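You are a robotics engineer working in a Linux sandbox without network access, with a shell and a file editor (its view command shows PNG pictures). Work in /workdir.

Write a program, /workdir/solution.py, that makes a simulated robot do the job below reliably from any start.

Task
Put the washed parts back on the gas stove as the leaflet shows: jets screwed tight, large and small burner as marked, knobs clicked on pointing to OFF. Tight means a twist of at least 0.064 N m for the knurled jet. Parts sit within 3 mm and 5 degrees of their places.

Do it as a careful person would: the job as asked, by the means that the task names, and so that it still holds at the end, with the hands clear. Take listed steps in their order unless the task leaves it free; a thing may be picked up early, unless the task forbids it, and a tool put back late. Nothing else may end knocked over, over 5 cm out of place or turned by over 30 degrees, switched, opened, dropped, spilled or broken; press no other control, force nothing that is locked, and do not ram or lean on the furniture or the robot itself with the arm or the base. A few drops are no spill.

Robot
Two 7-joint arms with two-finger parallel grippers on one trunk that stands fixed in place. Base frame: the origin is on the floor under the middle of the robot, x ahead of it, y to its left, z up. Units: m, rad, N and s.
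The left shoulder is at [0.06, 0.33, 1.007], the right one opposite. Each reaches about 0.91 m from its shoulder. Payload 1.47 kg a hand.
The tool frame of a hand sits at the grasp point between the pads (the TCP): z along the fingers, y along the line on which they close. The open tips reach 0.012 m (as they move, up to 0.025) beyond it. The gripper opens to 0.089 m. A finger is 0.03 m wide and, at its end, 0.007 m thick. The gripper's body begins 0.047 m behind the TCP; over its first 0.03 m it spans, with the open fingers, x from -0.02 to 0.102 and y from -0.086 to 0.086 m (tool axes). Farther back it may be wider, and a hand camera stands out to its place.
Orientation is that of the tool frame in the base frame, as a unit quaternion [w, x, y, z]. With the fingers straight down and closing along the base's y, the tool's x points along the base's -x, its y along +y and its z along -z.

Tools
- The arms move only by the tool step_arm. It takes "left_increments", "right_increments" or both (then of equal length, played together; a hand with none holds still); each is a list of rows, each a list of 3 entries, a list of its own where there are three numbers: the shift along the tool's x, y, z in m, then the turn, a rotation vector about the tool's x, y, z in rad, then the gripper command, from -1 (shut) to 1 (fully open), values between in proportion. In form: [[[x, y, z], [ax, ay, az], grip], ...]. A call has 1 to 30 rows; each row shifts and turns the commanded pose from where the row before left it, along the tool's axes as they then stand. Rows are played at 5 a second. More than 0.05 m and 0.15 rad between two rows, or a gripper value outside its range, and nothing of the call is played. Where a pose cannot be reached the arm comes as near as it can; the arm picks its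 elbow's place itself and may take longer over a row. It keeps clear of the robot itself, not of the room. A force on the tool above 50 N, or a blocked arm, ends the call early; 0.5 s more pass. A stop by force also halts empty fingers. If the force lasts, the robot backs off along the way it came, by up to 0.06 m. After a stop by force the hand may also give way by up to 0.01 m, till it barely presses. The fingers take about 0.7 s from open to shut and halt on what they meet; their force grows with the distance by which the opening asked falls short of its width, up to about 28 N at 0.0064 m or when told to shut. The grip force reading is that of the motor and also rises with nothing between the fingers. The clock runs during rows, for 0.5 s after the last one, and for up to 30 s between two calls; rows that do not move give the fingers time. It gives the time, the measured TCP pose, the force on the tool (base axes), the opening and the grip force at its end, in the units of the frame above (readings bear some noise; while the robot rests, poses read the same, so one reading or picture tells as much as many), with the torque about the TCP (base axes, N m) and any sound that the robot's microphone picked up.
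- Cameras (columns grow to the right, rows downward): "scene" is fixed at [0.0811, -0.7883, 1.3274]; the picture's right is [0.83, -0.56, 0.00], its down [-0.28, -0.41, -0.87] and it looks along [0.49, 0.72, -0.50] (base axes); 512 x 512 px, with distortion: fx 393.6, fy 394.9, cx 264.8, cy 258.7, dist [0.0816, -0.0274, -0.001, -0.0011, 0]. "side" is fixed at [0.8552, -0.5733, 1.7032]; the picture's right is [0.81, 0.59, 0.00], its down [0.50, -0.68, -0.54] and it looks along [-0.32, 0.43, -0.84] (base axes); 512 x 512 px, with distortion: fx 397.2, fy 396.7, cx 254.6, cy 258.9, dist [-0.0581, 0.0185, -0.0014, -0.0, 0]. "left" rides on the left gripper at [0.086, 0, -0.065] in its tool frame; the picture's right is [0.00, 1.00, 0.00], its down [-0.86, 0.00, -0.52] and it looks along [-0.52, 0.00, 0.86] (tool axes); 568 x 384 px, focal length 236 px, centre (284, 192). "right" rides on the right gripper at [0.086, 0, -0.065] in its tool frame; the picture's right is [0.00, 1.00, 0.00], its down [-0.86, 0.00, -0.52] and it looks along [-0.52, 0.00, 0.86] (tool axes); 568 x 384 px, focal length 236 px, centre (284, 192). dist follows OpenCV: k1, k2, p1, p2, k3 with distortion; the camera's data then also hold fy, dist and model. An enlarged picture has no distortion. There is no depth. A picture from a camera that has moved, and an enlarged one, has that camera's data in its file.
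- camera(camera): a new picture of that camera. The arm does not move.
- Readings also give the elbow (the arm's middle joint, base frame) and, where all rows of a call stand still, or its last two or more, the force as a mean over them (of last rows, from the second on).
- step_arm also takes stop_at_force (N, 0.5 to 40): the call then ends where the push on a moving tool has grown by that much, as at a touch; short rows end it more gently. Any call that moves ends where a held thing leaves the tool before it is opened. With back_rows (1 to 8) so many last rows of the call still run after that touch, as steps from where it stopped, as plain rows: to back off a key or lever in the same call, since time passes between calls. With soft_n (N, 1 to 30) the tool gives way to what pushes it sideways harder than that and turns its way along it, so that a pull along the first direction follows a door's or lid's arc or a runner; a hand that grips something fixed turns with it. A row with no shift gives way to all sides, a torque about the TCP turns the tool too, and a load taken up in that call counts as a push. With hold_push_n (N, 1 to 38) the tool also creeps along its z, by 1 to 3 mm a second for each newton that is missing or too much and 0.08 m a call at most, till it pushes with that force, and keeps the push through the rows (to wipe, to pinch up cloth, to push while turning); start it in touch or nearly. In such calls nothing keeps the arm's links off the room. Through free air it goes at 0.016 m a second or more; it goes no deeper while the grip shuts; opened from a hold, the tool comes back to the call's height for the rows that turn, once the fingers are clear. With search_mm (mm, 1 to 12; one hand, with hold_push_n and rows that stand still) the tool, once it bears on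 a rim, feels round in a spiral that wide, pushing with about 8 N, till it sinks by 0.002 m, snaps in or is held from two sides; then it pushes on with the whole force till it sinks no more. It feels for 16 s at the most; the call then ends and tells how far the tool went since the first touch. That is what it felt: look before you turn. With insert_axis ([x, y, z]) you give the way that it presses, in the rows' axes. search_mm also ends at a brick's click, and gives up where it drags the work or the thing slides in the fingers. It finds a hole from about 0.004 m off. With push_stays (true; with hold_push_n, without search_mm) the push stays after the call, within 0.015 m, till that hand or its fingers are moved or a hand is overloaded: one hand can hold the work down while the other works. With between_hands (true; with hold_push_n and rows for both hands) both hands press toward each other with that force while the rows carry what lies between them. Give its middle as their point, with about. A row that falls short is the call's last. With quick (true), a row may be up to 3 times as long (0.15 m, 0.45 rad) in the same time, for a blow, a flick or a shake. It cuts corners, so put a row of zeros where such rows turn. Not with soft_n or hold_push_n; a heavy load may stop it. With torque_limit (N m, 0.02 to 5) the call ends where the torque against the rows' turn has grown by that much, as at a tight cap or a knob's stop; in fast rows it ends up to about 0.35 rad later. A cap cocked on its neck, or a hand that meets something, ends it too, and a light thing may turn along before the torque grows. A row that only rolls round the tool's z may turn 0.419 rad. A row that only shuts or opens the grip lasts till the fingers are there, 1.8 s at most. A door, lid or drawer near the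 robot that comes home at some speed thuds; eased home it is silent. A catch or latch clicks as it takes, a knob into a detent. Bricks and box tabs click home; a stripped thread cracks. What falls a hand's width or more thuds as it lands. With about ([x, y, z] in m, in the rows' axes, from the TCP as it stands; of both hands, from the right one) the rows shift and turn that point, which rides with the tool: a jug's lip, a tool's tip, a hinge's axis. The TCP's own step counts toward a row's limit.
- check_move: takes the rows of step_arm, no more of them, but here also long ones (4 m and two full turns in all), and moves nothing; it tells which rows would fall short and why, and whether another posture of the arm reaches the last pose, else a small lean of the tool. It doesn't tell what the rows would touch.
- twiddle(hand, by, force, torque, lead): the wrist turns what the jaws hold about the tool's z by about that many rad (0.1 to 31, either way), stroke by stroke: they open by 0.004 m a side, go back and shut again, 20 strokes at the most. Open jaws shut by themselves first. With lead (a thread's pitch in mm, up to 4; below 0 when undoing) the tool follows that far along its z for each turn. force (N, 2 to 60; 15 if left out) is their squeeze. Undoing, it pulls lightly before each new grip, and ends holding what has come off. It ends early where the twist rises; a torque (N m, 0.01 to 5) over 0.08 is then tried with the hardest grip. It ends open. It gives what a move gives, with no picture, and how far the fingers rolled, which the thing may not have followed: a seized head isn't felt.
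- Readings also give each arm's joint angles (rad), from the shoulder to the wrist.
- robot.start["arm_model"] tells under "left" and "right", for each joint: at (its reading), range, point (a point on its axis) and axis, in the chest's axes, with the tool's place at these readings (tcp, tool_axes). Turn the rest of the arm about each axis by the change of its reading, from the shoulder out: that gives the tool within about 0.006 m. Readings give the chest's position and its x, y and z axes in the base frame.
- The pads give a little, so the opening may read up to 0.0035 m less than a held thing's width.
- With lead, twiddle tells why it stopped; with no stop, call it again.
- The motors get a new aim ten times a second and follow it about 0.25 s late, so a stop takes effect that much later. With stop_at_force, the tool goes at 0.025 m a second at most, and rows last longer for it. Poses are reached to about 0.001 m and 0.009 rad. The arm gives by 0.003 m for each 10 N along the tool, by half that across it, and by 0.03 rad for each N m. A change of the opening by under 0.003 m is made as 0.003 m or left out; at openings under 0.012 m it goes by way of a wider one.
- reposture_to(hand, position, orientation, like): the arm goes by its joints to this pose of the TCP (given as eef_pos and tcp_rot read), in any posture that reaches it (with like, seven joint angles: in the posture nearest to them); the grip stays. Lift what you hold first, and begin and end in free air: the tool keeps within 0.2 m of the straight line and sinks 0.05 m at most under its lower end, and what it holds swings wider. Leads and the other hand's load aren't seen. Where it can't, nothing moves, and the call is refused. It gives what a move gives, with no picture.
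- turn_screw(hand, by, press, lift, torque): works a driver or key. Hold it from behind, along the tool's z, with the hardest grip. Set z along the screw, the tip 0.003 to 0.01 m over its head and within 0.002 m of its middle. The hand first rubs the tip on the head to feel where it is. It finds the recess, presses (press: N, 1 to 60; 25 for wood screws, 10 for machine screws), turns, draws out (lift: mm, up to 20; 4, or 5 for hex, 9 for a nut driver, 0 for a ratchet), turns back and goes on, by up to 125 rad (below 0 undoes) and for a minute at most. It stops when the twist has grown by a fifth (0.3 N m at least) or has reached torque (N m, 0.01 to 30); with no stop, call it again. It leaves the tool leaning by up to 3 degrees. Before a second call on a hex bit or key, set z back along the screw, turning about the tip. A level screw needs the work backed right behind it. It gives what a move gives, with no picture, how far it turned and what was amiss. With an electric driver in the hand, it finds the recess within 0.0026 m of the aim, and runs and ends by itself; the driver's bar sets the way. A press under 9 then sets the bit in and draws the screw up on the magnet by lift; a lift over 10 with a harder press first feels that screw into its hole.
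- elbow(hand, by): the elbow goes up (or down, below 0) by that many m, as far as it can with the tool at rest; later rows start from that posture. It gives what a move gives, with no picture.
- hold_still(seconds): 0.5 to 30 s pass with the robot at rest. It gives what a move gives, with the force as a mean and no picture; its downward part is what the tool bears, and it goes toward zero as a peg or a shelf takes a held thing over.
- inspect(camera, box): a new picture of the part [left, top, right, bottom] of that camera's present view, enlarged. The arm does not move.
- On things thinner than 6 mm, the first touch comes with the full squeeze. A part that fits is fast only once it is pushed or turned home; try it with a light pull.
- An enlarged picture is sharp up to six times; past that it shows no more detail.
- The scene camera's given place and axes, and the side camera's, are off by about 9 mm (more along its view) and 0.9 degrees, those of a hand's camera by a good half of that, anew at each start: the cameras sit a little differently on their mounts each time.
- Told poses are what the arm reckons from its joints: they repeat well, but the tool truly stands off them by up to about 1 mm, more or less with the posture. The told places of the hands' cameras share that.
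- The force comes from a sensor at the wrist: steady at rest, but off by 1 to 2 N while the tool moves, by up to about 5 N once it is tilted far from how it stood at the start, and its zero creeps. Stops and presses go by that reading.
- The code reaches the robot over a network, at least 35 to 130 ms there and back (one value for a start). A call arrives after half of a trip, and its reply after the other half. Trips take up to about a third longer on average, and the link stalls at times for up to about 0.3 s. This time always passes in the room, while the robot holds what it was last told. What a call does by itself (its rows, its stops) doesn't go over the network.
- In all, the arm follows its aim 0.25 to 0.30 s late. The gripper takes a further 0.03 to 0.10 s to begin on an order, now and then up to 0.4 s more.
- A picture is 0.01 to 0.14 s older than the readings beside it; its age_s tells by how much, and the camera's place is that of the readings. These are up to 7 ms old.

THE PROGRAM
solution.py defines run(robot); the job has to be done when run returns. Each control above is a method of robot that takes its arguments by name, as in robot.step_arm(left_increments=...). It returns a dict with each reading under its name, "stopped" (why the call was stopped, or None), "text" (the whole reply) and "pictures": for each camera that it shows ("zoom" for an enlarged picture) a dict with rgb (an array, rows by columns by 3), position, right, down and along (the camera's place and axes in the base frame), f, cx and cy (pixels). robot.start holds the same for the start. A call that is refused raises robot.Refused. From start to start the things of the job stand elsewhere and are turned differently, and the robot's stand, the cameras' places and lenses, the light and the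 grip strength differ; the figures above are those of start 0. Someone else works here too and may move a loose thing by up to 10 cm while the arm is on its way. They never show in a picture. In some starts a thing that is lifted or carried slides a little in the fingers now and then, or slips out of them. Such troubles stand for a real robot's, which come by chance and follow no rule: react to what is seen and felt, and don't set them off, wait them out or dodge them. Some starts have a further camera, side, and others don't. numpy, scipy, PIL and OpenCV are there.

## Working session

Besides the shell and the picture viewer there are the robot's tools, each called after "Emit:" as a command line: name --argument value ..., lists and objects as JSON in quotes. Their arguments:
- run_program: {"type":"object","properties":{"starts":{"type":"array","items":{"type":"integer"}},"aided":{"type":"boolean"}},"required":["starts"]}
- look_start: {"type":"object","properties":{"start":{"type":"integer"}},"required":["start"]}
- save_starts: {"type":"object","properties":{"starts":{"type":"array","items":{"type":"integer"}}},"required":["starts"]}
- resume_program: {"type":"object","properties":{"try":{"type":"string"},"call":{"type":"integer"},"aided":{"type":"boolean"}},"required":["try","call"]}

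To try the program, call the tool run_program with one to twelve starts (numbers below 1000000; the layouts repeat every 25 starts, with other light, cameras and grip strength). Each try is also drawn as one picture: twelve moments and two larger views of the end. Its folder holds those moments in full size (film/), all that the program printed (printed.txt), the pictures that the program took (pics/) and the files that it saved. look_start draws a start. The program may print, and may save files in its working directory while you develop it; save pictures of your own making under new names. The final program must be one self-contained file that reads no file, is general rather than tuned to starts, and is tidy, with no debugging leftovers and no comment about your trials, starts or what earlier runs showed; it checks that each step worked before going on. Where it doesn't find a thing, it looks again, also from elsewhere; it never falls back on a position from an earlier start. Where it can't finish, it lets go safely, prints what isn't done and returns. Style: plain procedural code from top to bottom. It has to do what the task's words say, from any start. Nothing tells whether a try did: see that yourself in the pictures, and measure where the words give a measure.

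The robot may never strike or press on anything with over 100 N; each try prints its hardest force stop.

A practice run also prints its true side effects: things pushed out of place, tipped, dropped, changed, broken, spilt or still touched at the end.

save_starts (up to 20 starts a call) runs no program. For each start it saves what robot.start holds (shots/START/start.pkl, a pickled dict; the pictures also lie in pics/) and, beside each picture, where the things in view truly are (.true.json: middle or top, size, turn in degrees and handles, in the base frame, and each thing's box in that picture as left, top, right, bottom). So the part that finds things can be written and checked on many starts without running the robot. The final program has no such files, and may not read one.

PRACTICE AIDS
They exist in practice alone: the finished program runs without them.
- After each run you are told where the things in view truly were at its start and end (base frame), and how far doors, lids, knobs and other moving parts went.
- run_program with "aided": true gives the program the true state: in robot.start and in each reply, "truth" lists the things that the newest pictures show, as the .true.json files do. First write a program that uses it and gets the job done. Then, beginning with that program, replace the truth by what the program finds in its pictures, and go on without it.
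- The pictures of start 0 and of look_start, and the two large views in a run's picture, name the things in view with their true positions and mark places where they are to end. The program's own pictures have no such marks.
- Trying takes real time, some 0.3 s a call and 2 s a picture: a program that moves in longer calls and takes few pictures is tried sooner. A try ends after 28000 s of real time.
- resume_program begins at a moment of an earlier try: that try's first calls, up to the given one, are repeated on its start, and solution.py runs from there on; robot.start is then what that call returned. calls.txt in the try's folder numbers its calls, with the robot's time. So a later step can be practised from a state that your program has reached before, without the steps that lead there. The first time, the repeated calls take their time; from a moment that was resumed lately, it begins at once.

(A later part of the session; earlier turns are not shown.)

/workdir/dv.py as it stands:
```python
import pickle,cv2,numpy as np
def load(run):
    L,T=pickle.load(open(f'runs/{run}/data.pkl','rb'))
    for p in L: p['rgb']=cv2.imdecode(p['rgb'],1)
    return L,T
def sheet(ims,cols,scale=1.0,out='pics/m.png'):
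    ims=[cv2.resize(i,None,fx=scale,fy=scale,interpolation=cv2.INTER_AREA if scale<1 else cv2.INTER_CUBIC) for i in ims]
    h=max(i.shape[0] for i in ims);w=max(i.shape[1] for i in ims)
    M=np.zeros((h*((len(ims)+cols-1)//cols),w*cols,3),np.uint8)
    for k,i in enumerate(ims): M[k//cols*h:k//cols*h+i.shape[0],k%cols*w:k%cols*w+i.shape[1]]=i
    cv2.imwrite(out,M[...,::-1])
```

```bash
cd /workdir && cat p3_motion.py p4_find.py
```

```text
# ---------------------------------------------------------------- arm motion

class Trouble(Exception):
    """A step did not work out."""


def tool_rot(heading, tilt):
    """Fingers down with the camera's side toward the heading, then the tips swung that way by the tilt (degrees)."""
    return turn(UP * np.radians(heading)) @ np.diag([1.0, -1.0, -1.0]) @ turn([0, np.radians(tilt), 0])


def heading_of(rot):
    return np.degrees(np.arctan2(rot[0, 1], -rot[1, 1]))


def wrapped(angle):
    return (angle + 180) % 360 - 180


def outward(hand, point):
    """The heading from the hand's shoulder to a point."""
    return np.degrees(np.arctan2(point[1] - hand["shoulder"][1], point[0] - hand["shoulder"][0]))


def dot(a, b):
    return (a * b).sum(axis=-1, keepdims=True)


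def posture(hand, pos, rot):
    """For tool poses: the distance from shoulder to wrist, and the wrist's swivel, bend and twist in degrees."""
    z = rot[..., 2]
    flange = pos - 0.2467 * z - hand["shoulder"]
    forearm = flange
    stretch = np.linalg.norm(flange - 0.076 * unit(flange - dot(flange, z) * z), axis=-1)
    for _ in range(3):
        ahead = unit(forearm - dot(forearm, z) * z)
        wrist = flange - 0.076 * ahead
        span = np.linalg.norm(wrist, axis=-1, keepdims=True)
        dip = np.arccos(np.clip((0.0347 + span ** 2) / (0.7024 * span), -1, 1)) + 0.2225
        dip -= np.arcsin(wrist[..., 2:] / span)
        out = unit(wrist * [1, 1, 0])
        forearm, under = out * np.cos(dip) - UP * np.sin(dip), -out * np.sin(dip) - UP * np.cos(dip)
    swivel = np.arctan2(dot(z, np.cross(UP, out)), dot(z, under))
    bend = np.arccos(np.clip(dot(z, forearm), -1, 1))
    twist = np.arctan2(dot(ahead, rot[..., 1]), dot(ahead, rot[..., 0]))
    return (stretch, *np.degrees([swivel, bend, twist])[..., 0])


def strain(hand, pos, rot):
    """How awkward tool poses are for the arm: about 0 when easy, infinite when out of its reach."""
    stretch, swivel, bend, twist = posture(hand, pos, rot)
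    cost = (np.maximum(stretch - 0.6, 0) / 0.06) ** 2 + (np.maximum(35 - bend, 0) / 20) ** 2
    cost += (twist / 150) ** 2 + (swivel / 130) ** 2
    within = (stretch > 0.24) & (stretch < MAX_STRETCH) & (bend > 15) & (abs(swivel) < 125) & (abs(twist) < MAX_TWIST)
    return np.where(within, cost, np.inf)


def within_reach(hand, pos, rot):
    """The position, drawn in toward the shoulder if the arm would fall short of it."""
    inward = unit((hand["shoulder"] - pos) * [1, 1, 0])
    for _ in range(10):
        excess = posture(hand, pos, rot)[0] - MAX_STRETCH - 3 * MM
        if excess < 0.1 * MM:
            break
        pos = pos + excess * inward
    return pos


def read(hand, reply):
    """Take over the readings of a reply."""
    name = hand["name"]
    w, x, y, z = reply[name + "_tcp_rot"]
    hand.update(at=np.array(reply[name + "_eef_pos"], float), axes=Rotation.from_quat([x, y, z, w]).as_matrix(),
                opening=reply[name + "_width"], force=np.array(reply[name + "_wrist_force"], float),
                torque=np.array(reply[name + "_wrist_torque"], float), joints=reply[name + "_joint angles"],
                reply=reply)


def resync(hand, share=1.0):
    """Draw the pose that the hand is believed to be told toward the one that it reads."""
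    error = Rotation.from_matrix(hand["axes"] @ hand["rot"].T).as_rotvec()
    hand["pos"] = hand["pos"] + share * (hand["at"] - hand["pos"])
    hand["rot"] = turn(share * error) @ hand["rot"]


def grip_for(opening):
    return float(np.clip(2 * opening / FULL_OPENING - 1, -1, 1))


def play(hand, poses, **options):
    """Take the hand through closely spaced poses. Returns False if it was stopped or fell short."""
    steps, last = [], hand["pos"]
    for pos, rot in poses:
        count = int(np.linalg.norm(pos - last) / 0.045) + 1
        steps += [(point, rot) for point in np.linspace(last, pos, count + 1)[1:]]
        last = pos
    for first in range(0, len(steps), 30):
        rows, start = [], hand["pos"]
        for pos, rot in steps[first:first + 30]:
            rows.append([(hand["rot"].T @ (pos - hand["pos"])).tolist(),
                         Rotation.from_matrix(hand["rot"].T @ rot).as_rotvec().tolist(), hand["grip"]])
            hand["pos"], hand["rot"] = pos, rot
        reply = hand["robot"].step_arm(**{hand["name"] + "_increments": rows}, **options)
        read(hand, reply)
        trace(hand, "play", len(rows), options)
        if reply["stopped"] or "out of reach" in reply["text"]:
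            way = unit(hand["pos"] - start)
            on_line = start + way * ((hand["at"] - start) @ way)
            told = hand["rot"]
            resync(hand)
            if "stop_at_force" in options and np.linalg.norm(on_line - hand["at"]) < 3 * MM:
                hand["pos"], hand["rot"] = on_line, told
            return False
    return True


def line(hand, pos, rot=None, step=0.035, start=None):
    """Poses along a straight line, as far as the arm reaches; the wrist turns the way that keeps clear of its stop."""
    pos0, rot0 = start or (hand["pos"], hand["rot"])
    rot = rot0 if rot is None else rot
    twist0 = wrapped(heading_of(rot0) - outward(hand, pos0))
    if np.allclose(rot0, hand["rot"]):
        twist0 += 360 * np.round((hand["side"] * np.degrees(hand["joints"][6]) - twist0) / 360)
    sweep = outward(hand, pos) + wrapped(heading_of(rot) - outward(hand, pos)) - outward(hand, pos0) - twist0
    spin = UP * np.radians(0 if rot is rot0 else sweep)
    rest = Rotation.from_matrix((turn(spin) @ rot0).T @ rot).as_rotvec()
    count = int(max(np.linalg.norm(pos - pos0) / step, (np.linalg.norm(spin) + np.linalg.norm(rest)) / 0.145)) + 1
    poses = [(pos0 + (pos - pos0) * t, turn(spin * t) @ rot0 @ turn(rest * t)) for t in np.arange(1, count + 1) / count]
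    return [(within_reach(hand, *pose), pose[1]) for pose in poses]


def follow(hand, *legs, free=True):
    """Move along lists of poses, with a pause after each, and come to rest; free tells that nothing holds the hand."""
    poses = [pose for leg in legs for pose in leg + leg[-1:]]
    if not play(hand, poses + poses[-1:] * 2):
        raise Trouble("the %s arm was stopped on its way" % hand["name"])
    if free and np.linalg.norm(hand["at"] - hand["pos"]) > 1.5 * MM:
        resync(hand, 0.5)


def move(hand, pos, rot=None, step=0.035):
    follow(hand, line(hand, pos, rot, step))


def rise(hand, z):
    """Go straight up to that height, if the hand is lower."""
    if hand["pos"][2] < z:
        move(hand, np.r_[hand["pos"][:2], z], step=0.02)


def feel(hand, pos, force, step):
    """Go straight down to a position until something pushes back. Returns whether it got there."""
    above = (np.r_[pos[:2], hand["pos"][2]], hand["rot"])
    return play(hand, line(hand, pos, step=step, start=above), stop_at_force=force)


def elbow_out(hand):
    """How far the elbow stands to the side of the upright plane through shoulder and wrist."""
    out = unit((hand["at"] - 0.25 * hand["axes"][:, 2] - hand["shoulder"]) * [1, 1, 0])
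    return np.cross(UP, out) @ (hand["reply"][hand["name"] + "_elbow"] - hand["shoulder"])


def raise_elbow(hand):
    """Bring the elbow back over the arm if it has wandered; posture() counts on that."""
    if abs(elbow_out(hand)) > 0.1:
        read(hand, hand["robot"].elbow(hand=hand["name"], by=0.2))
        trace(hand, "play", 0, "ELBOW")


def set_jaws(hand, opening):
    """Open the jaws that wide, or with 0 shut them on what lies between."""
    hand["grip"] = grip_for(opening)
    play(hand, [(hand["pos"], hand["rot"])] * 2)


def photograph(hand, point, radius):
    """An enlarged view of what lies within the radius of a point, through the hand's camera."""
    rot = hand["axes"]
    told = dict(position=hand["at"] + rot @ CAMERA_AT, right=rot[:, 1], along=rot @ CAMERA_LOOKS,
                down=np.cross(rot @ CAMERA_LOOKS, rot[:, 1]))
    eye, axes = mounted(told, hand["mount"])
    local = axes @ (point - eye)
    rows, cols = hand["lens"]["rgb"].shape[:2]
    scale = hand["lens"]["f"] / max(local[2], 0.03)
    half = np.clip(radius * scale * np.linalg.norm(local) / max(local[2], 0.03), rows / 12, rows / 2)
    half = np.array([half * cols / rows, half])
    centre = np.clip(local[:2] * scale + [hand["lens"]["cx"], hand["lens"]["cy"]], half, [cols, rows] - half)
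    box = np.clip(np.rint(np.r_[centre - half, centre + half]), 0, [cols, rows, cols, rows])
    picture = hand["robot"].inspect(camera=hand["name"], box=[int(n) for n in box])["pictures"]["zoom"]
    return make_view(picture, hand["mount"], (hand["at"], rot), hand["opening"])


def aimed(point, rot, distance):
    """The TCP position at which the hand's camera looks at the point from that distance."""
    return point - rot @ (CAMERA_AT + CAMERA_LOOKS * distance)


def make_hand(robot, name):
    start = robot.start
    shoulder = np.array(start["chest position"]) + start["arm_model"][name]["point"][1]
    hand = dict(robot=robot, name=name, side=1 if name == "left" else -1, shoulder=shoulder, grip=1.0,
                mount=np.zeros(6), lens=start["pictures"][name], holds=None)
    read(hand, start)
    hand.update(pos=hand["at"], rot=hand["axes"])
    return hand


# ---------------------------------------------------------------- recognising parts

def family(kind):
    return kind.split()[-1]


def placed(part, points):
    """Points given in the part's frame, in the base frame."""
    return part["pos"] + np.asarray(points) @ part["rot"].T


def apart(a, b):
    """Horizontal distance between two points."""
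    return np.linalg.norm((a - b)[:2])


def lowest(part):
    return placed(part, MODELS[part["kind"]]["points"])[:, 2].min()


def resting(kind, spot, rot):
    """A part turned that way with its middle over the spot and its lowest point on the spot's level."""
    part = dict(kind=kind, pos=np.zeros(3), rot=rot)
    return dict(part, pos=spot - np.r_[middle(part)[:2], lowest(part)])


def circle(part, radius, height):
    """Points round the part's axis; radius and height are shares of the part's own."""
    model, a = MODELS[part["kind"]], np.linspace(0, 2 * np.pi, 24, endpoint=False)
    return placed(part, np.c_[np.cos(a), np.sin(a), np.ones(24)]
                  * [radius * model["radius"], radius * model["radius"], height * model["height"]])


def yellowness(rgb):
    return rgb @ [-0.55, 1.0, -0.45] / (rgb.mean(axis=-1) + 10)


def merit(part, view):
    """The fit's edge score, cut down where the colours are not those of such a part."""
    name = family(part["kind"])
    skin = colours(view, circle(part, *SKINS[name]))
    skin = skin[~np.isnan(skin[:, 0])]
    if len(skin) < 12:
        return 0.0
    brass = np.percentile(yellowness(skin), 65) - np.median(yellowness(view["smooth"][::8, ::8]))
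    fits = (brass > 0.04) == (name in ("jet", "ring"))
    if name == "cap":
        inner, outer = (colours(view, circle(part, radius, 1.0)) + 10 for radius in (0.35, 0.8))
        fits = fits and np.median(np.abs(np.log(np.nan_to_num(inner / outer, nan=1.0)))) < 0.25
    return part["score"] * (1.0 if fits else 0.3)


def with_pointer(knob, view):
    """The knob with its frame turned so that the white mark lies on its x."""
    mark = np.c_[np.linspace(6, 13, 8), np.zeros(8), np.full(8, 22)] * MM
    flip = turn(UP * np.pi)
    this, other = (np.nanmean(colours(view, placed(knob, points))) for points in (mark, mark @ flip))
    return knob if this >= other else dict(knob, rot=knob["rot"] @ flip)


def poses_of(kind, spot, fine):
    """Ways in which a part may lie at a spot: few for a first search, more for a fine one."""
    if kind == "jet":
        rots = [np.eye(3), turn([np.pi, 0, 0])]
        rots += [turn(UP * np.radians(a)) @ turn([0, np.pi / 2, 0]) for a in range(0, 360, 20 if fine else 45)]
    else:
        yaws = dict(support=range(0, 90, 6 if fine else 15), knob=range(0, 180, 15 if fine else 45)).get(kind, [0])
        tilts = [np.eye(3)]
        if family(kind) in ("knob", "ring", "cap"):
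            tilts += [turn(np.radians([25 * np.cos(a), 25 * np.sin(a), 0])) for a in np.arange(4) * np.pi / 2]
        rots = [tilt @ turn(UP * np.radians(yaw)) for tilt in tilts for yaw in yaws]
    return [resting(kind, spot, rot) for rot in rots]


def likely_spots(kind, view, spot, radius, count):
    """Where, within the radius of a spot and on its level, a wide view seems to show such a part."""
    if kind == "jet":
        brass = yellowness(view["smooth"])
        _, _, stats, centres = cv2.connectedComponentsWithStats((brass > np.median(brass) + 0.06).astype(np.uint8))
        sizes = stats[:, 2:4].max(axis=1) * (view["eye"][2] - spot[2]) / view["f"]
        return [np.r_[on_level(view, centre, spot[2] + 0.008)[:2], spot[2]]
                for centre, size in zip(centres, sizes) if 0.008 < size < 0.03]
    spots = []
    found = [part for guess in poses_of(kind, spot, False) for part in sightings(guess, view, radius, count)]
    for part in sorted(found, key=lambda p: -merit(p, view)):
        if merit(part, view) > 0.25 and all(apart(middle(part), s) > MODELS[kind]["radius"] for s in spots):
            spots.append(np.r_[middle(part)[:2], spot[2]])
    return spots[:count]


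def identify(kind, view, spot, radius):
    """The best fit of such a part to a close view, in any pose within the radius of the spot; its score tells how good."""
    guesses = [part for guess in poses_of(kind, spot, True) for part in sightings(guess, view, radius)]
    guesses = sorted(guesses, key=lambda p: -merit(p, view))[:6]
    if not guesses:
        return dict(resting(kind, spot, np.eye(3)), score=0.0)
    part = fit(guesses, [view], MM, [3 * MM, 3 * MM, 6 * MM, 0.15, 0.15, 0.15])
    part["score"] = merit(part, view)
    return with_pointer(part, view) if kind == "knob" else part


def refit(part, views, radius, slack):
    """A part whose pose is roughly known, fitted anew."""
    guesses = [part] + sightings(part, views[-1], radius, 2, level=slack[2] == 0)
    return fit(guesses, views, 0.8 * MM, slack)
```

```bash
cd /workdir && cat p5_scene.py p6_plan.py
```

```text
# ---------------------------------------------------------------- finding the stove and the parts

def fixture(scene, kind, place):
    stove = scene["stove"]
    return dict(kind=kind, pos=placed(stove, place), rot=stove["rot"])


def in_stove_frame(scene, points):
    return (points - scene["stove"]["pos"]) @ scene["stove"]["rot"]


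def set_stove(scene, left, right, place):
    """Set the stove's frame from where a left and a right fixture stand; place is the left one's in that frame."""
    across = unit((left - right) * [1, 1, 0])
    rot = np.c_[np.cross(across, UP), across, UP]
    scene["stove"] = dict(pos=(left + right) / 2 - rot[:, 0] * place[0], rot=rot)


def overview(hand, eye):
    """Take the camera to a place, looking straight down, and picture what the fingers leave free."""
    rot = tool_rot(0, LOOK_DOWN)
    move(hand, eye - rot @ CAMERA_AT, rot)
    return photograph(hand, eye + [0.07, 0, -0.35], 0.14)


def find_stove(scene, hand):
    """Find the stove by its two burner posts and the knob stems in front of them."""
    for x, y, z in ((0.6, -0.05, 0), (0.6, 0.1, 0), (0.5, -0.2, 0), (0.7, -0.1, 0), (0.6, -0.05, 0.08)):
        view = overview(hand, np.array([x, y, WORKTOP_GUESS + 0.38 + z]))
        for lift in (0, 0.02, -0.02, 0.04, -0.04):
            guess = resting("post", np.array([x + 0.07, y, WORKTOP_GUESS - TABLE + lift]), np.eye(3))
            posts = [settle(post, [view], MM, [3 * MM] * 2 + [0] * 4) for post in sightings(guess, view, 0.3, 8)]
            for left, right in itertools.permutations(sorted(posts, key=lambda p: -p["score"])[:4], 2):
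                if np.linalg.norm(left["pos"] - right["pos"] - np.subtract(*POSTS)) > 0.06:
                    continue
                if abs(apart(left["pos"], right["pos"]) - 2 * POSTS[0][1]) > 0.006:
                    continue
                set_stove(scene, left["pos"], right["pos"], POSTS[0])
                stems = [fixture(scene, "stem", place) for place in STEMS]
                stems = [refit(stem, [photograph(hand, middle(stem), 0.03)], 0.012, [4 * MM] * 3 + [0] * 3) for stem in stems]
                trace(hand, "stove", lift, scene["stove"]["pos"], left["score"], right["score"], [s["score"] for s in stems])
                if min(part["score"] for part in [left, right] + stems) > 0.3:
                    return
    raise Trouble("the stove was not found")


def calibrate(scene, hand):
    """Find how the hand's camera sits on its mount by viewing the stems from all round. Returns where they stand."""
    take_turn(scene, hand)
    stems = [fixture(scene, "stem", place) for place in STEMS]
    spots = np.array([middle(stem) for stem in stems])
    target = spots.mean(axis=0)
    seen = []

    def misfit(x):
        errors = [x[:3] / 0.02, x[3:6] / 0.04, (x[6:] - spots.ravel()) / 0.1]
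        for view, k, pixel in seen:
            eye, axes = mounted(view["picture"], x[:6])
            point = x[6 + 3 * k:9 + 3 * k]
            error = project(dict(view, eye=eye, axes=axes), point) - pixel
            errors.append(error / view["f"] * np.linalg.norm(point - eye) / MM)
        return np.concatenate(errors)

    solution = np.r_[np.zeros(6), spots.ravel()]
    stations = [(0, 31, 0.3), (0, 0, 0.2), (-85, 0, 0.15), (-60, 35, 0.2), (60, 35, 0.2), (85, 0, 0.15), (0, 0, 0.14)]
    for count, (twist, tilt, distance) in enumerate(stations * 2, 1):
        rot = tool_rot(outward(hand, target) + twist, tilt)
        move(hand, aimed(target, rot, distance), rot)
        for k, stem in enumerate(stems):
            guess = dict(stem, pos=stem["pos"] + solution[6 + 3 * k:9 + 3 * k] - spots[k])
            view = photograph(hand, middle(guess), 0.025)
            found = refit(guess, [view], 0.02, [4 * MM] * 3 + [0] * 3)
            if found["score"] > 0.35:
                seen.append((view, k, project(view, middle(found))))
        solution = least_squares(misfit, solution, x_scale=MM, loss="soft_l1", f_scale=0.3).x
        hand["mount"] = solution[:6]
        errors = np.abs(misfit(solution)[12:]).reshape(-1, 2).max(axis=1)
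        if count >= len(stations) and (errors < 0.6).sum() >= 11:
            trace(hand, "mount", solution[:3] / MM, np.degrees(solution[3:6]), solution[6:], np.round(errors, 2))
            return solution[6:].reshape(2, 3) - UP * MODELS["stem"]["height"] / 2
    raise Trouble("the %s camera could not be calibrated" % hand["name"])


def read_labels(scene, hand):
    """The burner sizes, left and right. SMALL ends in letters that are empty on top, and LARGE begins with them."""
    rot = tool_rot(0, LOOK_DOWN)
    above = placed(scene["stove"], np.mean(LABELS, axis=0)) + UP * 0.25
    move(hand, above - rot @ CAMERA_AT, rot)
    marks = []
    for place in LABELS:
        view = photograph(hand, placed(scene["stove"], place), 0.035)
        x, y = np.meshgrid(np.arange(15, -15, -0.25), np.arange(35, -35, -0.25), indexing="ij")
        grey = np.nan_to_num(colours(view, placed(scene["stove"], place + np.dstack([x, y, 0 * x]) * MM)).mean(axis=2))
        ink = cv2.morphologyEx(grey, cv2.MORPH_BLACKHAT, np.ones((15, 15)))
        ink = np.maximum(ink - 0.35 * np.percentile(ink, 99), 0)
        rows, cols = (np.searchsorted(np.cumsum(ink.sum(axis=k)), ink.sum() * np.array([0.01, 0.99])) for k in (1, 0))
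        top = ink[rows[0]:(rows[0] + rows[1]) // 2, cols[0]:cols[1]].sum(axis=0)
        marks.append((top[-len(top) // 3:].sum() - top[:len(top) // 3].sum()) / (top.sum() + 1e-6))
    trace(hand, "labels", np.array(marks))
    if marks[0] * marks[1] >= 0:
        raise Trouble("the burners' labels could not be read")
    return ["large" if mark > 0 else "small" for mark in marks]


def park(hand):
    """Take the hand out of the way, high up on its own side, and the arm into its usual posture."""
    home, rot = np.array([0.42, 0.45 * hand["side"], WORKTOP_GUESS + 0.32]), tool_rot(0, 0)
    try:
        rise(hand, WORKTOP_GUESS + 0.26)
        move(hand, home, rot)
        raise_elbow(hand)
    except Trouble:
        if hand["reply"]["stopped"]:
            raise
    if np.abs(hand["joints"] - HOME_JOINTS).max() > 0.8 and hand["at"][2] > WORKTOP_GUESS + 0.2:
        x, y, z, w = Rotation.from_matrix(rot).as_quat()
        read(hand, hand["robot"].reposture_to(hand=hand["name"], position=home.tolist(), orientation=[w, x, y, z],
                                              like=HOME_JOINTS.tolist()))
        resync(hand)
        trace(hand, "play", 0, "REPOSTURE")


def take_turn(scene, hand):
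    """Make room for this hand to work."""
    if scene["busy"] is not hand:
        park(scene["busy"])
        scene["busy"] = hand


def overlapping(a, b):
    """Whether two sightings lie too close together to be different parts."""
    sizes = [MODELS[part["kind"]]["radius"] for part in (a, b)]
    if min(sizes) < 0.04 < max(sizes):
        return False
    return apart(middle(a), middle(b)) < 0.6 * sum(sizes)


def floor_at(scene, point):
    """The height of the stove's top, the mat or the table at a point."""
    x, y, _ = in_stove_frame(scene, point)
    tops = [top for x0, x1, y0, y1, top in SLABS if x0 < x < x1 and y0 < y < y1]
    return scene["stove"]["pos"][2] + max(tops + [TABLE])


def missing(scene, kind):
    return STOCK[kind] - sum(part["kind"] == kind for part in scene["parts"])


def look_over(scene, hand, eye, kinds, reach):
    """Picture the worktop from one place and add the missing parts that show within reach of the mat."""
    view = overview(hand, eye)
    fixtures = [fixture(scene, "post", place) for place in POSTS] + [fixture(scene, "stem", place) for place in STEMS]
    x0, x1, y0, y1, _ = SLABS[0]
    for kind in kinds:
        level = scene["stove"]["pos"][2] + MAT
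        for spot in likely_spots(kind, view, np.r_[eye[:2] + [0.07, 0], level], 0.3, 4):
            spot = on_level(view, project(view, spot), floor_at(scene, spot))
            x, y, _ = in_stove_frame(scene, spot)
            guess = resting(kind, spot, np.eye(3))
            if not (x0 - reach < x < x1 + reach and y0 - reach < y < y1 + reach) or not missing(scene, kind):
                continue
            if any(overlapping(guess, other) for other in scene["parts"] + fixtures):
                continue
            part = identify(kind, photograph(hand, middle(guess), MODELS[kind]["radius"] + 0.018), spot, 0.018)
            trace(hand, "seen", part)
            if part["score"] > SURE[family(kind)]:
                scene["parts"].append(dict(part, seated=False))


def survey(scene, kinds, near=None):
    """Look the mat over, ever more widely, till all parts of these kinds are known; near tells where to begin."""
    for reach, rows, columns, height in ((0.06, (-0.25, -0.09), (0.36, 0.12, -0.12, -0.36), 0.31),
                                         (0.16, (-0.33, -0.17, -0.02), (0.48, 0.24, 0.0, -0.24, -0.48), 0.26)):
        eyes = [placed(scene["stove"], (x, y, height)) for k, y in enumerate(columns) for x in rows[::(-1) ** k]]
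        if near is not None:
            eyes.sort(key=lambda eye: apart(eye + [0.07, 0, 0], near))
        for eye in eyes:
            wanted = [kind for kind in kinds if missing(scene, kind)]
            if not wanted:
                return
            hand = scene["hands"][int(in_stove_frame(scene, eye)[1] < -0.01)]
            take_turn(scene, hand)
            rise(hand, eye[2] - 0.12)
            look_over(scene, hand, eye, wanted, reach)


# ---------------------------------------------------------------- planning grasps

def height_map(scene, margin, without=()):
    """The height of all known things on a grid over the worktop, each widened by the margin."""
    stove = scene["stove"]
    heights = np.full((600, 900), TABLE, np.float32)
    for x0, x1, y0, y1, top in SLABS:
        (i0, j0), (i1, j1) = cells(np.array([[x0, y0], [x1, y1]]))
        heights[i0:i1 + 1, j0:j1 + 1] = top
    (i0, j0), (_, j1) = cells(np.array([[LEAFLET[0], -LEAFLET[1]], LEAFLET]))
    heights[i0:, j0:j1] = np.minimum(TABLE + 1.8 * CELL * np.arange(len(heights) - i0), 0.3)[:, None]
    things = [fixture(scene, "post", place) for place in POSTS] + [fixture(scene, "stem", place) for place in STEMS]
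    for part in things + [part for part in scene["parts"] if not any(part is other for other in without)]:
        points = in_stove_frame(scene, placed(part, MODELS[part["kind"]]["cloud"]))
        np.maximum.at(heights, tuple(cells(points).T), points[:, 2].astype(np.float32))
    size = 2 * int(round(margin / CELL)) + 1
    return dict(stove=stove, heights=cv2.dilate(heights, cv2.getStructuringElement(cv2.MORPH_ELLIPSE, (size, size))))


def cells(points):
    return np.clip(np.rint(points[..., :2] / CELL) + [400, 450], 0, [599, 899]).astype(int)


def clearance(ground, cloud, pos, rot):
    """How far the lowest-lying of the points that ride with the tool is above the things under it."""
    points = in_stove_frame(ground, pos + cloud @ rot.T)
    return (points[:, 2] - ground["heights"][tuple(cells(points).T)]).min()


@functools.lru_cache(maxsize=None)
def hand_cloud(*openings):
    """Points on the gripper (tool frame) with its jaws at these openings."""
    points = [lattice((-0.02, -0.055, -0.047), (0.102, 0.055, -0.047), 0.01),
              lattice((0.102, -0.055, -0.077), (0.102, 0.055, -0.047), 0.015),
              lattice((-0.04, -0.045, -0.3), (-0.04, 0.045, -0.077), 0.012)]
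    for opening, side in itertools.product(openings, (-1, 1)):
        for back in np.r_[0, 4, 8:70:6] * MM:
            thick = np.interp(back, [0, 0.004, 0.008, 0.03, 0.05, 0.06], [0.007, 0.008, 0.015, 0.018, 0.032, 0.047])
            z = tip_reach(opening) - back
            points.append(lattice((-0.015, side * opening / 2, z), (0.015, side * (opening / 2 + thick), z), 0.0075))
    return np.vstack(points)


def width_of(kind):
    return GRIPS[family(kind)].get("width", 2 * MODELS[kind]["radius"] / MM) * MM


@functools.lru_cache(maxsize=None)
def grasps(kind):
    """The ways to hold a part as (cost, TCP position, tool rotation) in the part's frame."""
    grip = GRIPS[family(kind)]
    band = np.linspace(*grip["band"], 21)
    found = []
    for tilt, across, depth in itertools.product(grip["tilts"], (0, -5, 5, -9, 9), (1.8, 3, 4.3, 7)):
        rot = tool_rot(0, tilt)
        # The middle of the band lies `across` from the pads' middle line and `depth` from their tips.
        tip = UP * band.mean() - rot[:, 0] * across + rot[:, 2] * depth
        on_pad = (band[:, None] * UP - tip) @ rot
        cover = np.clip(np.minimum(14 - abs(on_pad[:, 0]), -on_pad[:, 2]) / 3, 0, 1).mean()
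        if cover < 0.45 or (abs(tilt) < 60 and tip[2] - 15 * abs(rot[2, 0]) < grip["lowest"]):
            continue
        cost = 3 * (1 - cover) + (across / 14) ** 2 + depth / 60 + abs(rot[2, 0] * rot[2, 2]) / 2
        for (x, y), spin in itertools.product(grip.get("off", [(0, 0)]), (0, np.pi) if kind == "knob" else (0,)):
            pos = (tip + [x, -y, 0]) * MM - rot[:, 2] * tip_reach(width_of(kind))
            found.append((cost, turn(UP * spin) @ pos, turn(UP * spin) @ rot))
    return found


def surroundings(scene, without):
    """Height maps for a roomy and a tight grasp, each with the jaws' gap to the part and its extra cost."""
    return [(height_map(scene, margin, without), gap, extra) for margin, gap, extra in ((0.006, 0.008, 0), (0.003, 0.005, 1))]


def best_pose(hand, part, grasp, around, steady=0):
    """The easiest clear tool pose for a grasp of the part, of all that the part's symmetry allows.

    steady is the cost of turning the hand away from how it stands; with it, less room will do."""
    copies = dict(knob=1, support=4).get(part["kind"], 24)
    rots = part["rot"]
    if copies == 24 and 10 < lean(rots) < 170:
        slope = np.cross(UP, rots[:, 2]) @ rots
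        rots = rots @ turn(UP * np.arctan2(slope[1], slope[0]))
    rots = rots @ turn(np.outer(np.arange(copies) * 2 * np.pi / copies, UP))
    poss, rots = part["pos"] + rots @ grasp[1], rots @ grasp[2]
    usable = (rots[:, 2, 2] < 0.02) & (abs(rots[:, 2, 1]) < 0.7) & (rots[:, 2, 0] > -0.75)
    poss, rots = poss[usable], rots[usable]
    best = dict(cost=np.inf)
    if usable.any():
        costs = strain(hand, np.array([poss, poss + UP * (0.02 + part.get("entry", 0))]), rots).max(axis=0)
        costs += 4 * rots[:, 2, 1] ** 2 + steady * (3 - (rots * hand["rot"]).sum(axis=(1, 2)))
        width = width_of(part["kind"])
        for (ground, gap, extra), k in itertools.product(around, np.argsort(costs)):
            if costs[k] + extra < best["cost"]:
                room = clearance(ground, hand_cloud(width, min(width + 2 * gap, FULL_OPENING)), poss[k], rots[k])
                if room > (-1.2 if steady else 0.9) * MM:
                    best = dict(cost=costs[k] + extra, hand=hand, pos=poss[k], rot=rots[k], gap=gap)
    return best


def stopovers(scene, part):
    """Free places on the stove's top at which the part could be set down and taken anew."""
    ground = height_map(scene, 0.008, [part])
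    rots = [np.eye(3)]
    if part["kind"] == "knob":
        rots = [turn(UP * yaw) for yaw in np.radians([0, 90, -90])]
    if part["kind"] == "jet" and lean(part["rot"]) > 45:
        rots += [turn(UP * yaw) @ turn([0, np.pi / 2, 0]) for yaw in np.radians([90, -90])]
    for rot, (x, y) in itertools.product(rots, STOPOVERS):
        stop = resting(part["kind"], placed(scene["stove"], (x, y, 0)), scene["stove"]["rot"] @ rot)
        fits = MODELS[part["kind"]]["radius"] < min(x - SLABS[-1][0], SLABS[-1][3] - abs(y)) - 0.01
        if fits and clearance(ground, MODELS[part["kind"]]["cloud"], stop["pos"], stop["rot"]) > -MM:
            yield stop


def plan_for(scene, part, seat):
    """The first move on the best route of a part to its seat: how to take it, and where to put it."""
    ways = list(itertools.product(grasps(part["kind"]), scene["hands"]))
    firmness = np.array([grasp[0] + 0.2 * (hand is not scene["busy"]) for grasp, hand in ways])

    def station(pose, around):
        holds = [best_pose(hand, pose, grasp, around) for grasp, hand in ways]
        return dict(pose=pose, holds=holds, costs=np.array([hold["cost"] for hold in holds]))

    def cost_of(route):
        return sum((firmness + a["costs"] + b["costs"]).min() + 1 for a, b in zip(route, route[1:]))

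    around = surroundings(scene, [part])
    route = [station(part, around), station(seat, surroundings(scene, [part, seat["on"]]))]
    if cost_of(route) > 3.5:
        stops = [station(stop, around) for stop in stopovers(scene, part)]
        route = min(([route[0], *between, route[1]] for n in range(4) for between in itertools.permutations(stops, n)),
                    key=cost_of)
    if cost_of(route) == np.inf:
        raise Trouble("no way was found to take hold of the %s" % part["kind"])
    k = np.argmin(firmness + route[0]["costs"] + route[1]["costs"])
    plan = dict(route[0]["holds"][k], grasp=ways[k][0], end_rot=route[1]["holds"][k]["rot"], target=route[1]["pose"])
    trace(plan["hand"], "plan", plan, cost_of(route), len(route))
    return plan


def seat_for(scene, kind, fixed):
    """Where a part belongs at a post or stem, with the piece that it goes on."""
    name, height, entry = SEATS[family(kind)]
    on = [part for part in scene["parts"] + [fixed]
          if family(part["kind"]) == name and part.get("seated", True) and apart(part["pos"], fixed["pos"]) < 0.01]
    if not on:
        raise Trouble("the %s that the %s goes on is not in place" % (name, kind))
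    rot = fixed["rot"] @ turn(UP * np.pi / 4 * (kind == "support"))
    return dict(kind=kind, pos=np.r_[on[0]["pos"][:2], fixed["pos"][2] + height * MM], rot=rot, on=on[0], entry=entry * MM)
```

```bash
cd /workdir && cat p7_handle.py dbg.py lg.sh off.py
```

```text
# ---------------------------------------------------------------- handling parts

def carried(hand):
    """The held part, in the base frame."""
    part = hand["holds"]
    return dict(part, pos=hand["at"] + hand["axes"] @ part["pos"], rot=hand["axes"] @ part["rot"])


def grasp_now(hand):
    """How the held part is grasped, in the form that grasps() gives."""
    part = hand["holds"]
    return 0.0, -part["pos"] @ part["rot"], part["rot"].T


def forget(scene, part):
    scene["parts"] = [other for other in scene["parts"] if other is not part]


def aloft(scene, hand, poses):
    """The poses, raised to a level at which the hand and its load pass over all that is known to be there."""
    ground = height_map(scene, 0.012)
    cloud = hand_cloud(round(hand["opening"], 3), round((hand["grip"] + 1) * FULL_OPENING / 2, 3))
    if hand["holds"]:
        cloud = np.vstack([cloud, placed(hand["holds"], MODELS[hand["holds"]["kind"]]["cloud"])])
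    level = min(pos[2] for pos, _ in poses)
    while True:
        raised = [(within_reach(hand, np.r_[pos[:2], max(pos[2], level)], rot), rot) for pos, rot in poses]
        lack = HEADROOM - min(clearance(ground, cloud, *pose) for pose in raised)
        if lack < MM or level > scene["stove"]["pos"][2] + 0.16:
            return raised
        level += min(lack, 0.02)


def travel(scene, hand, pos, rot):
    """Go up, across and down toward a pose, but stay clear above all that is known to be there."""
    for retry in (False, True):
        if retry or (abs(hand["joints"][2]) > 1.3 and apart(pos, hand["pos"]) > 0.15) or hand["joints"][5] < 0:
            park(hand)
        raise_elbow(hand)
        across = aloft(scene, hand, [(hand["pos"], hand["rot"])] + line(hand, pos, rot, 0.03))
        end = aloft(scene, hand, [(pos, rot)])[0]
        up = line(hand, np.r_[hand["pos"][:2], across[0][0][2]], step=0.012)
        down = line(hand, end[0], step=0.015, start=(np.r_[end[0][:2], across[-1][0][2]], rot))
        try:
            return follow(hand, up, across, down)
        except Trouble:
            if retry or hand["reply"]["stopped"]:
                raise


def descend(hand, goal, force):
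    """Set the TCP plumb over a goal and feel down to it. Returns by how much it stays above."""
    goal_told = goal + hand["pos"] - hand["at"]
    if apart(goal, hand["at"]) > 0.3 * MM:
        move(hand, np.r_[goal_told[:2], hand["pos"][2]], step=0.005)
        goal_told = goal + hand["pos"] - hand["at"]
    if hand["at"][2] - goal[2] < 0.012 or feel(hand, goal_told + UP * 0.006, force, 3 * MM):
        feel(hand, goal_told, force, MM)
    return hand["at"][2] - goal[2]


def picture_of(hand, part):
    return photograph(hand, middle(part), MODELS[part["kind"]]["radius"] + 0.016)


def visit(scene, hand, part, rot):
    """Picture a part from where it lies ahead of the open fingers."""
    sight = np.array([-0.26, 0.0, 0.97]) * (0.14 + MODELS[part["kind"]]["radius"])
    travel(scene, hand, middle(part) - rot @ (CAMERA_AT + sight), rot)
    return picture_of(hand, part)


def locate(part, views):
    """A part's exact pose from close views; where the views allow it, it stands or lies level."""
    free = refit(part, views, 0.005, [3 * MM] * 3 + [0.1] * 3)
    axis = free["rot"][:, 2]
    spin = swing(axis, unit(axis * (UP if abs(axis[2]) > 0.7 else 1 - UP)))
    level = dict(free, pos=middle(free) + spin @ (free["pos"] - middle(free)), rot=spin @ free["rot"])
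    level = fit([level], views, 0.8 * MM, [3 * MM] * 3 + [0, 0, 0.1])
    trace(dict(name=" "), "locate", free, level)
    return level if level["score"] > 0.9 * free["score"] else free


def measure_hold(hand):
    """Find how the part lies in the fingers; it may have swung or slid there."""
    part = carried(hand)
    view = picture_of(hand, part)
    droops = part["kind"] == "dish"
    pinch = hand["at"] + hand["axes"][:, 2] * (tip_reach(hand["opening"]) - 3 * MM)
    guesses = [dict(part, pos=pinch + spin @ (part["pos"] - pinch), rot=spin @ part["rot"])
               for spin in turn(np.outer([0, 0.08, -0.08, 0.16, -0.16], hand["axes"][:, 0 if droops else 1]))]
    slack = [3 * MM, 3 * MM, 3 * MM, 0.1, 0.1, 0] if droops else [3 * MM, 0.3 * MM, MM, 0.005, 0.1, 0.005]
    found = fit(guesses + sightings(part, view, 0.008, 2, level=False), [view], 0.8 * MM, slack, hand["axes"])
    trace(hand, "!hold", found, "moved", (middle(found) - middle(part)) @ hand["axes"] / MM, np.degrees(Rotation.from_matrix(found["rot"] @ part["rot"].T).as_rotvec() @ hand["axes"]))
    if found["score"] < 0.6 * SURE[family(part["kind"])]:
        raise Trouble("the %s does not lie in the fingers as it should" % part["kind"])
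    hand["holds"].update(pos=(found["pos"] - hand["at"]) @ hand["axes"], rot=hand["axes"].T @ found["rot"])


def take(scene, part, seat):
    """Pick a part up in a way that suits its route to the seat. Returns the hand and the plan."""
    kind = part["kind"]
    plan = plan_for(scene, part, seat)
    hand = plan["hand"]
    take_turn(scene, hand)
    hand["grip"] = 1.0
    views = [visit(scene, hand, part, plan["rot"])]
    found = identify(kind, views[0], np.r_[middle(part)[:2], lowest(part)], 0.015)
    trace(hand, "!look", found)
    if found["score"] < SURE[family(kind)]:
        forget(scene, part)
        raise Trouble("the %s is not where it was" % kind)
    part.update(locate(found, views))

    plan = plan_for(scene, part, seat)
    if plan["hand"] is not hand:
        hand = plan["hand"]
        take_turn(scene, hand)
        views = [visit(scene, hand, part, plan["rot"])]
    travel(scene, hand, plan["pos"], plan["rot"])
    views.append(picture_of(hand, part))
    found = refit(part, views[1:], 0.005, [2 * MM] * 3 + [0.05] * 3)
    trace(hand, "!near", found)
    if found["score"] < 0.8 * SURE[family(kind)]:
        forget(scene, part)
        raise Trouble("the %s is not where it was" % kind)
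    part.update(locate(found, views))
    trace(hand, "!hover", part)
    pose = best_pose(hand, part, plan["grasp"], surroundings(scene, [part]), steady=5)
    if pose["cost"] == np.inf:
        raise Trouble("there is no room to take the %s" % kind)

    hand["grip"] = grip_for(width_of(kind) + 2 * pose["gap"])
    travel(scene, hand, pose["pos"], pose["rot"])
    if descend(hand, pose["pos"], 4) > 1.5 * MM:
        raise Trouble("the fingers met something on their way to the %s" % kind)
    set_jaws(hand, 0)
    if not -4 * MM < hand["opening"] - width_of(kind) < 3.5 * MM:
        set_jaws(hand, width_of(kind) + 2 * pose["gap"])
        raise Trouble("the fingers did not close on the %s" % kind)
    _, pos, rot = plan["grasp"]
    hand["holds"] = dict(kind=kind, pos=(pose["pos"] - hand["at"]) @ hand["axes"] * [1, 0, 1] - pos @ rot, rot=rot.T,
                         origin=part)
    forget(scene, part)
    move(hand, hand["pos"] + UP * (0.02 + MODELS[kind]["radius"] / 3), step=0.005)
    measure_hold(hand)
    return hand, plan


def pose_over(scene, hand, target, steady):
    """The tool pose at which the held part lies at the target."""
    pose = best_pose(hand, target, grasp_now(hand), surroundings(scene, [target.get("on")]), steady)
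    if pose["cost"] == np.inf:
        raise Trouble("the %s cannot be brought to its place as it is held" % target["kind"])
    return pose


def let_go(hand, gap):
    set_jaws(hand, hand["opening"] + 2 * gap)
    if hand["holds"]["kind"] == "jet":
        hand["middle"] = hand["holds"]["pos"][1]
    hand["holds"] = None


def put(scene, hand, target):
    """Set the held part down at a seat or stopover, and look how it lies there. Returns the part."""
    kind, mate = target["kind"], target.get("on")
    pose = pose_over(scene, hand, target, 0)
    if mate:
        ahead = unit(np.cross(UP, pose["rot"][:, 1]))
        back = LOOK_BACK.get(kind, max(MODELS[kind]["radius"] + MODELS[mate["kind"]]["radius"] + 0.01, 0.045))
        beside = pose["rot"][:, 1] * ((target["pos"] - pose["pos"]) @ pose["rot"][:, 1])
        travel(scene, hand, pose["pos"] + UP * target["entry"] + beside - ahead * back, pose["rot"])
        found = refit(mate, [picture_of(hand, mate)], 0.006, [3 * MM] * 2 + [0] * 4)
        trace(hand, "!mate", found, (found["pos"] - mate["pos"]) / MM)
        if found["score"] < 0.25:
            raise Trouble("the %s that the %s goes on is not seen in its place" % (mate["kind"], kind))
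        target = dict(target, pos=np.r_[found["pos"][:2], target["pos"][2]])
    measure_hold(hand)
    pose = pose_over(scene, hand, target, 5)
    travel(scene, hand, pose["pos"], pose["rot"])
    measure_hold(hand)
    short = descend(hand, hand["at"] + target["pos"] - carried(hand)["pos"] - UP * 2 * MM, 5) - 2 * MM
    trace(hand, "!down", carried(hand), short / MM)
    if kind == "knob" and mate:
        feel(hand, hand["pos"] - UP * 0.02, 25, 0.7 * MM)
    let_go(hand, pose["gap"])
    part = dict(kind=kind, pos=target["pos"], rot=target["rot"], seated=False)
    scene["parts"].append(part)
    move(hand, hand["pos"] + UP * 0.015, step=0.005)
    travel(scene, hand, hand["pos"], hand["rot"])
    hand["grip"] = 1.0
    travel(scene, hand, hand["pos"], hand["rot"])
    views = [picture_of(hand, part), visit(scene, hand, part, hand["rot"])]
    part.update(locate(part, views))
    trace(hand, "!placed", part, (part["pos"] - target["pos"]) / MM)
    part["seated"] = bool(mate)
    return part


def tighten(scene, hand, jet):
    """Screw a jet home, stroke by stroke, until the fingers slip on it."""
    def stroke(grasp, half):
        spins = np.linspace(half, -half, int(half / 4) + 1)
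        rots = turn(np.outer(np.radians(outward(hand, jet["pos"]) + spins), UP))
        return jet["pos"] + rots @ (grasp[1] - grasp[2][:, 1] * hand["middle"]) + np.outer(spins - half, UP) * JET_PITCH / 360, rots @ grasp[2]

    ways = [(grasp, half) for grasp in grasps("jet") if grasp[2][2, 2] < -0.8 for half in (60, 45, 30)]
    grasp, half = min(ways, key=lambda way: way[0][0] + 60 / way[1] + strain(hand, *stroke(*way)).max())
    poss, rots = stroke(grasp, half)
    trace(hand, "strokes", half, grasp[0], grasp[1], np.degrees(np.arcsin(grasp[2][0, 2])), strain(hand, poss, rots))
    wide = width_of("jet") + 0.012
    hand["grip"] = grip_for(wide)
    travel(scene, hand, poss[0], rots[0])
    if descend(hand, poss[0], 4) > 1.5 * MM:
        raise Trouble("the fingers met something on their way to the jet")
    offset = hand["pos"] - hand["at"]
    for count in range(int(1080 / (2 * half)) + 4):
        set_jaws(hand, 0)
        follow(hand, list(zip(poss[1:] + offset, rots[1:])), free=False)
        force, torque = hand["force"], hand["torque"]
        set_jaws(hand, wide)
        twist = (torque - hand["torque"] + np.cross(hand["at"] - jet["pos"], force - hand["force"]))[2]
        trace(hand, "twist", count, twist, force - hand["force"])
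        follow(hand, list(zip(poss[-2::-1] + offset, rots[-2::-1])), free=False)
    move(hand, hand["pos"] + UP * 0.02, step=0.005)
    hand["grip"] = 1.0
    travel(scene, hand, hand["pos"], hand["rot"])
    views = [picture_of(hand, jet), visit(scene, hand, jet, hand["rot"])]
    jet["pos"] = jet["pos"] - UP * 3 * MM
    trace(hand, "!tight", locate(jet, views))


def install(scene, kind, fixed):
    """Bring a part of this kind to its seat at a post or stem."""
    side = np.sign(in_stove_frame(scene, fixed["pos"])[1])
    part = None
    for _ in range(4):
        try:
            seat = seat_for(scene, kind, fixed)
            survey(scene, [kind], part and part["pos"])
            loose = [other for other in scene["parts"] if other["kind"] == kind and not other["seated"]]
            if not loose:
                raise Trouble("the %s was not found" % kind)
            if not any(other is part for other in loose):
                part = max(loose, key=lambda other: side * other["pos"][1])
            hand, plan = take(scene, part, seat)
            part = put(scene, hand, plan["target"])
            if part["seated"]:
                if kind == "jet":
                    tighten(scene, hand, part)
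                return
        except Trouble as trouble:
            print("Trying again:", trouble)
            trace(scene["busy"], "TROUBLE", trouble)
            if scene["busy"]["holds"]:
                raise
    raise Trouble("the %s could not be put in its place" % kind)


def run(robot):
    hands = [make_hand(robot, "left"), make_hand(robot, "right")]
    scene = dict(hands=hands, parts=[], busy=hands[1])
    park(hands[0])
    find_stove(scene, hands[1])
    set_stove(scene, *np.mean([calibrate(scene, hand) for hand in hands[::-1]], axis=0), STEMS[0])
    sizes = read_labels(scene, hands[0])
    survey(scene, list(STOCK))
    park(scene["busy"])
    for name in SEATS:
        for size, post, stem in zip(sizes, POSTS, STEMS):
            fixed = fixture(scene, "stem", stem) if name == "knob" else fixture(scene, "post", post)
            install(scene, name if name in STOCK else size + " " + name, fixed)
    park(scene["busy"])

np.set_printoptions(precision=4, suppress=True, linewidth=250)
_KIND={'knurled jet':'jet','drip dish':'dish','gas knob':'knob','pan support':'support'}
def _kind(n): return _KIND.get(n) or n.replace('burner ','').replace('flame ','')
def _truth(hand):
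    rb=hand["robot"]
    if 'truth' not in rb.start: return []
    T=[]
    for cam in ('side' if 'side' in rb.start['pictures'] else 'scene',):
        t=rb.camera(camera=cam).get('truth',[]);T+=t['things'] if isinstance(t,dict) else t
    return T
def _tilt(r): return np.degrees(np.arctan2(r[2,0],-r[2,2]))
def _fmt(hand,x):
    if isinstance(x,dict) and 'kind' in x:
        s='%s[%s l%.1f y%.0f s%.2f]'%(x['kind'],np.round(x['pos'],4),lean(x['rot']),np.degrees(np.arctan2(x['rot'][1,0],x['rot'][0,0])),x.get('score',-1))
        return s
    if isinstance(x,dict) and 'end_rot' in x:
        return 'cost %.1f gap %.0f pick h%.0f t%.0f end h%.0f t%.0f -> %s'%(x['cost'],x['gap']*1e3,heading_of(x['rot']),_tilt(x['rot']),heading_of(x['end_rot']),_tilt(x['end_rot']),_fmt(hand,x['target']))
    if isinstance(x,(np.ndarray,float,list)):
        try: return str(np.round(x,4))
        except Exception: pass
    return str(x)
_LOG=open('log.txt','w',buffering=1)
def trace(hand, tag, *a):
    if tag == "play":
        r = hand["reply"]
        extra = [l[:160] for l in r['text'].split('\n') if not l.startswith(('left_', 'right_', 'chest', 'time_s', 'stopped')) and 'joints allow' not in l and 'stops so far' not in l]
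        p=posture(hand,hand['at'],hand['axes'])
        s="  %6.1f %s n%d at %s h%.0f t%.0f err %s F %s T %s w %.1f q %s e%.2f est %.3f %s %s %s %s" % (r["time_s"], hand["name"][0], a[0], hand["at"],heading_of(hand['axes']),_tilt(hand['axes']), np.round((hand["at"] - hand["pos"]) * 1e3, 1), hand["force"], hand["torque"], hand["opening"] * 1e3,np.degrees(hand['joints']).round().astype(int),elbow_out(hand),p[0],np.round(p[1:]).astype(int), a[1] or "", (r["stopped"] or "")[:90], " | ".join(extra))
    else:
        s="# %s %s "%(hand['name'][0],tag)+' '.join(_fmt(hand,x) for x in a)
        if tag.startswith('!'):
            if _VIEWS and tag!='!down':
                v=_VIEWS[-1];im=cv2.resize(v['picture']['rgb'],None,fx=1.5,fy=1.5,interpolation=cv2.INTER_CUBIC)[...,::-1].copy()
                for p in project(v,visible_edges(a[0],v)[0]): cv2.circle(im,tuple(int(q) for q in np.clip((p+.5)*1.5*16-8,-1e6,1e6)),14,(0,0,255),-1,cv2.LINE_AA,4)
                cv2.imwrite('ov_%03d.jpg'%len(_VIEWS),im);s+=' ov%d'%len(_VIEWS)
            T=[t for t in _truth(hand) if _kind(t['name'])==a[0]['kind']]
            if T:
                t=min(T,key=lambda t:np.linalg.norm(np.array(t['centre'])-middle(a[0])))
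                s+='  TRUE err %s tilt %s yaw %s'%(np.round((middle(a[0])-t['centre'])*1e3,1),t['tilt'],t['yaw'])
    _LOG.write(s+'\n')
_VIEWS=[]
_photograph=photograph
def photograph(*a):
    v=_photograph(*a)
    if len(_VIEWS)>3: _VIEWS[-4]=None
    _VIEWS.append(v)
    import pickle
    pickle.dump((dict(v['picture'],rgb=cv2.imencode('.png',v['picture']['rgb'])[1]),a[0]['mount'],v['tool'],v['opening']),open('view_%03d.pkl'%len(_VIEWS),'wb'))
    return v
#!/bin/bash
# usage: lg.sh run  -> compact summary
grep -E '^#|ELBOW|REPOS|stopped|force|reach' runs/$1/log.txt | grep -vE "seen|locate|!look|!near|stop_at_force': [0-9]+}  $" | sed -E 's/\[ +/[/g; s/ +/ /g; s/ yaw [-0-9.]+//; s/TRUE err/E/' | cut -c1-${2:-170}
import pickle,glob,sys,os
for f in 'p1_head p2_vision p3_motion p4_find p5_scene p6_plan p7_handle'.split(): exec(open('/workdir/'+f+'.py').read())
np.set_printoptions(precision=4,suppress=True,linewidth=200)
def trace(*a): pass
def lv(run,n):
    p,m,t,o=pickle.load(open(f'/workdir/runs/{run}/view_{n:03d}.pkl','rb'))
    p['rgb']=cv2.imdecode(p['rgb'],1)
    return make_view(p,m,t,o)
def overlay(v,parts,scale=1.5):
    im=cv2.resize(v['picture']['rgb'],None,fx=scale,fy=scale,interpolation=cv2.INTER_CUBIC).copy()
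    for part in parts:
        for p in project(v,visible_edges(part,v)[0]): cv2.circle(im,tuple(int(q) for q in np.clip((p+.5)*scale*16-8,-1e6,1e6)),14,(255,0,0),-1,cv2.LINE_AA,4)
    return im
from dv import sheet
```

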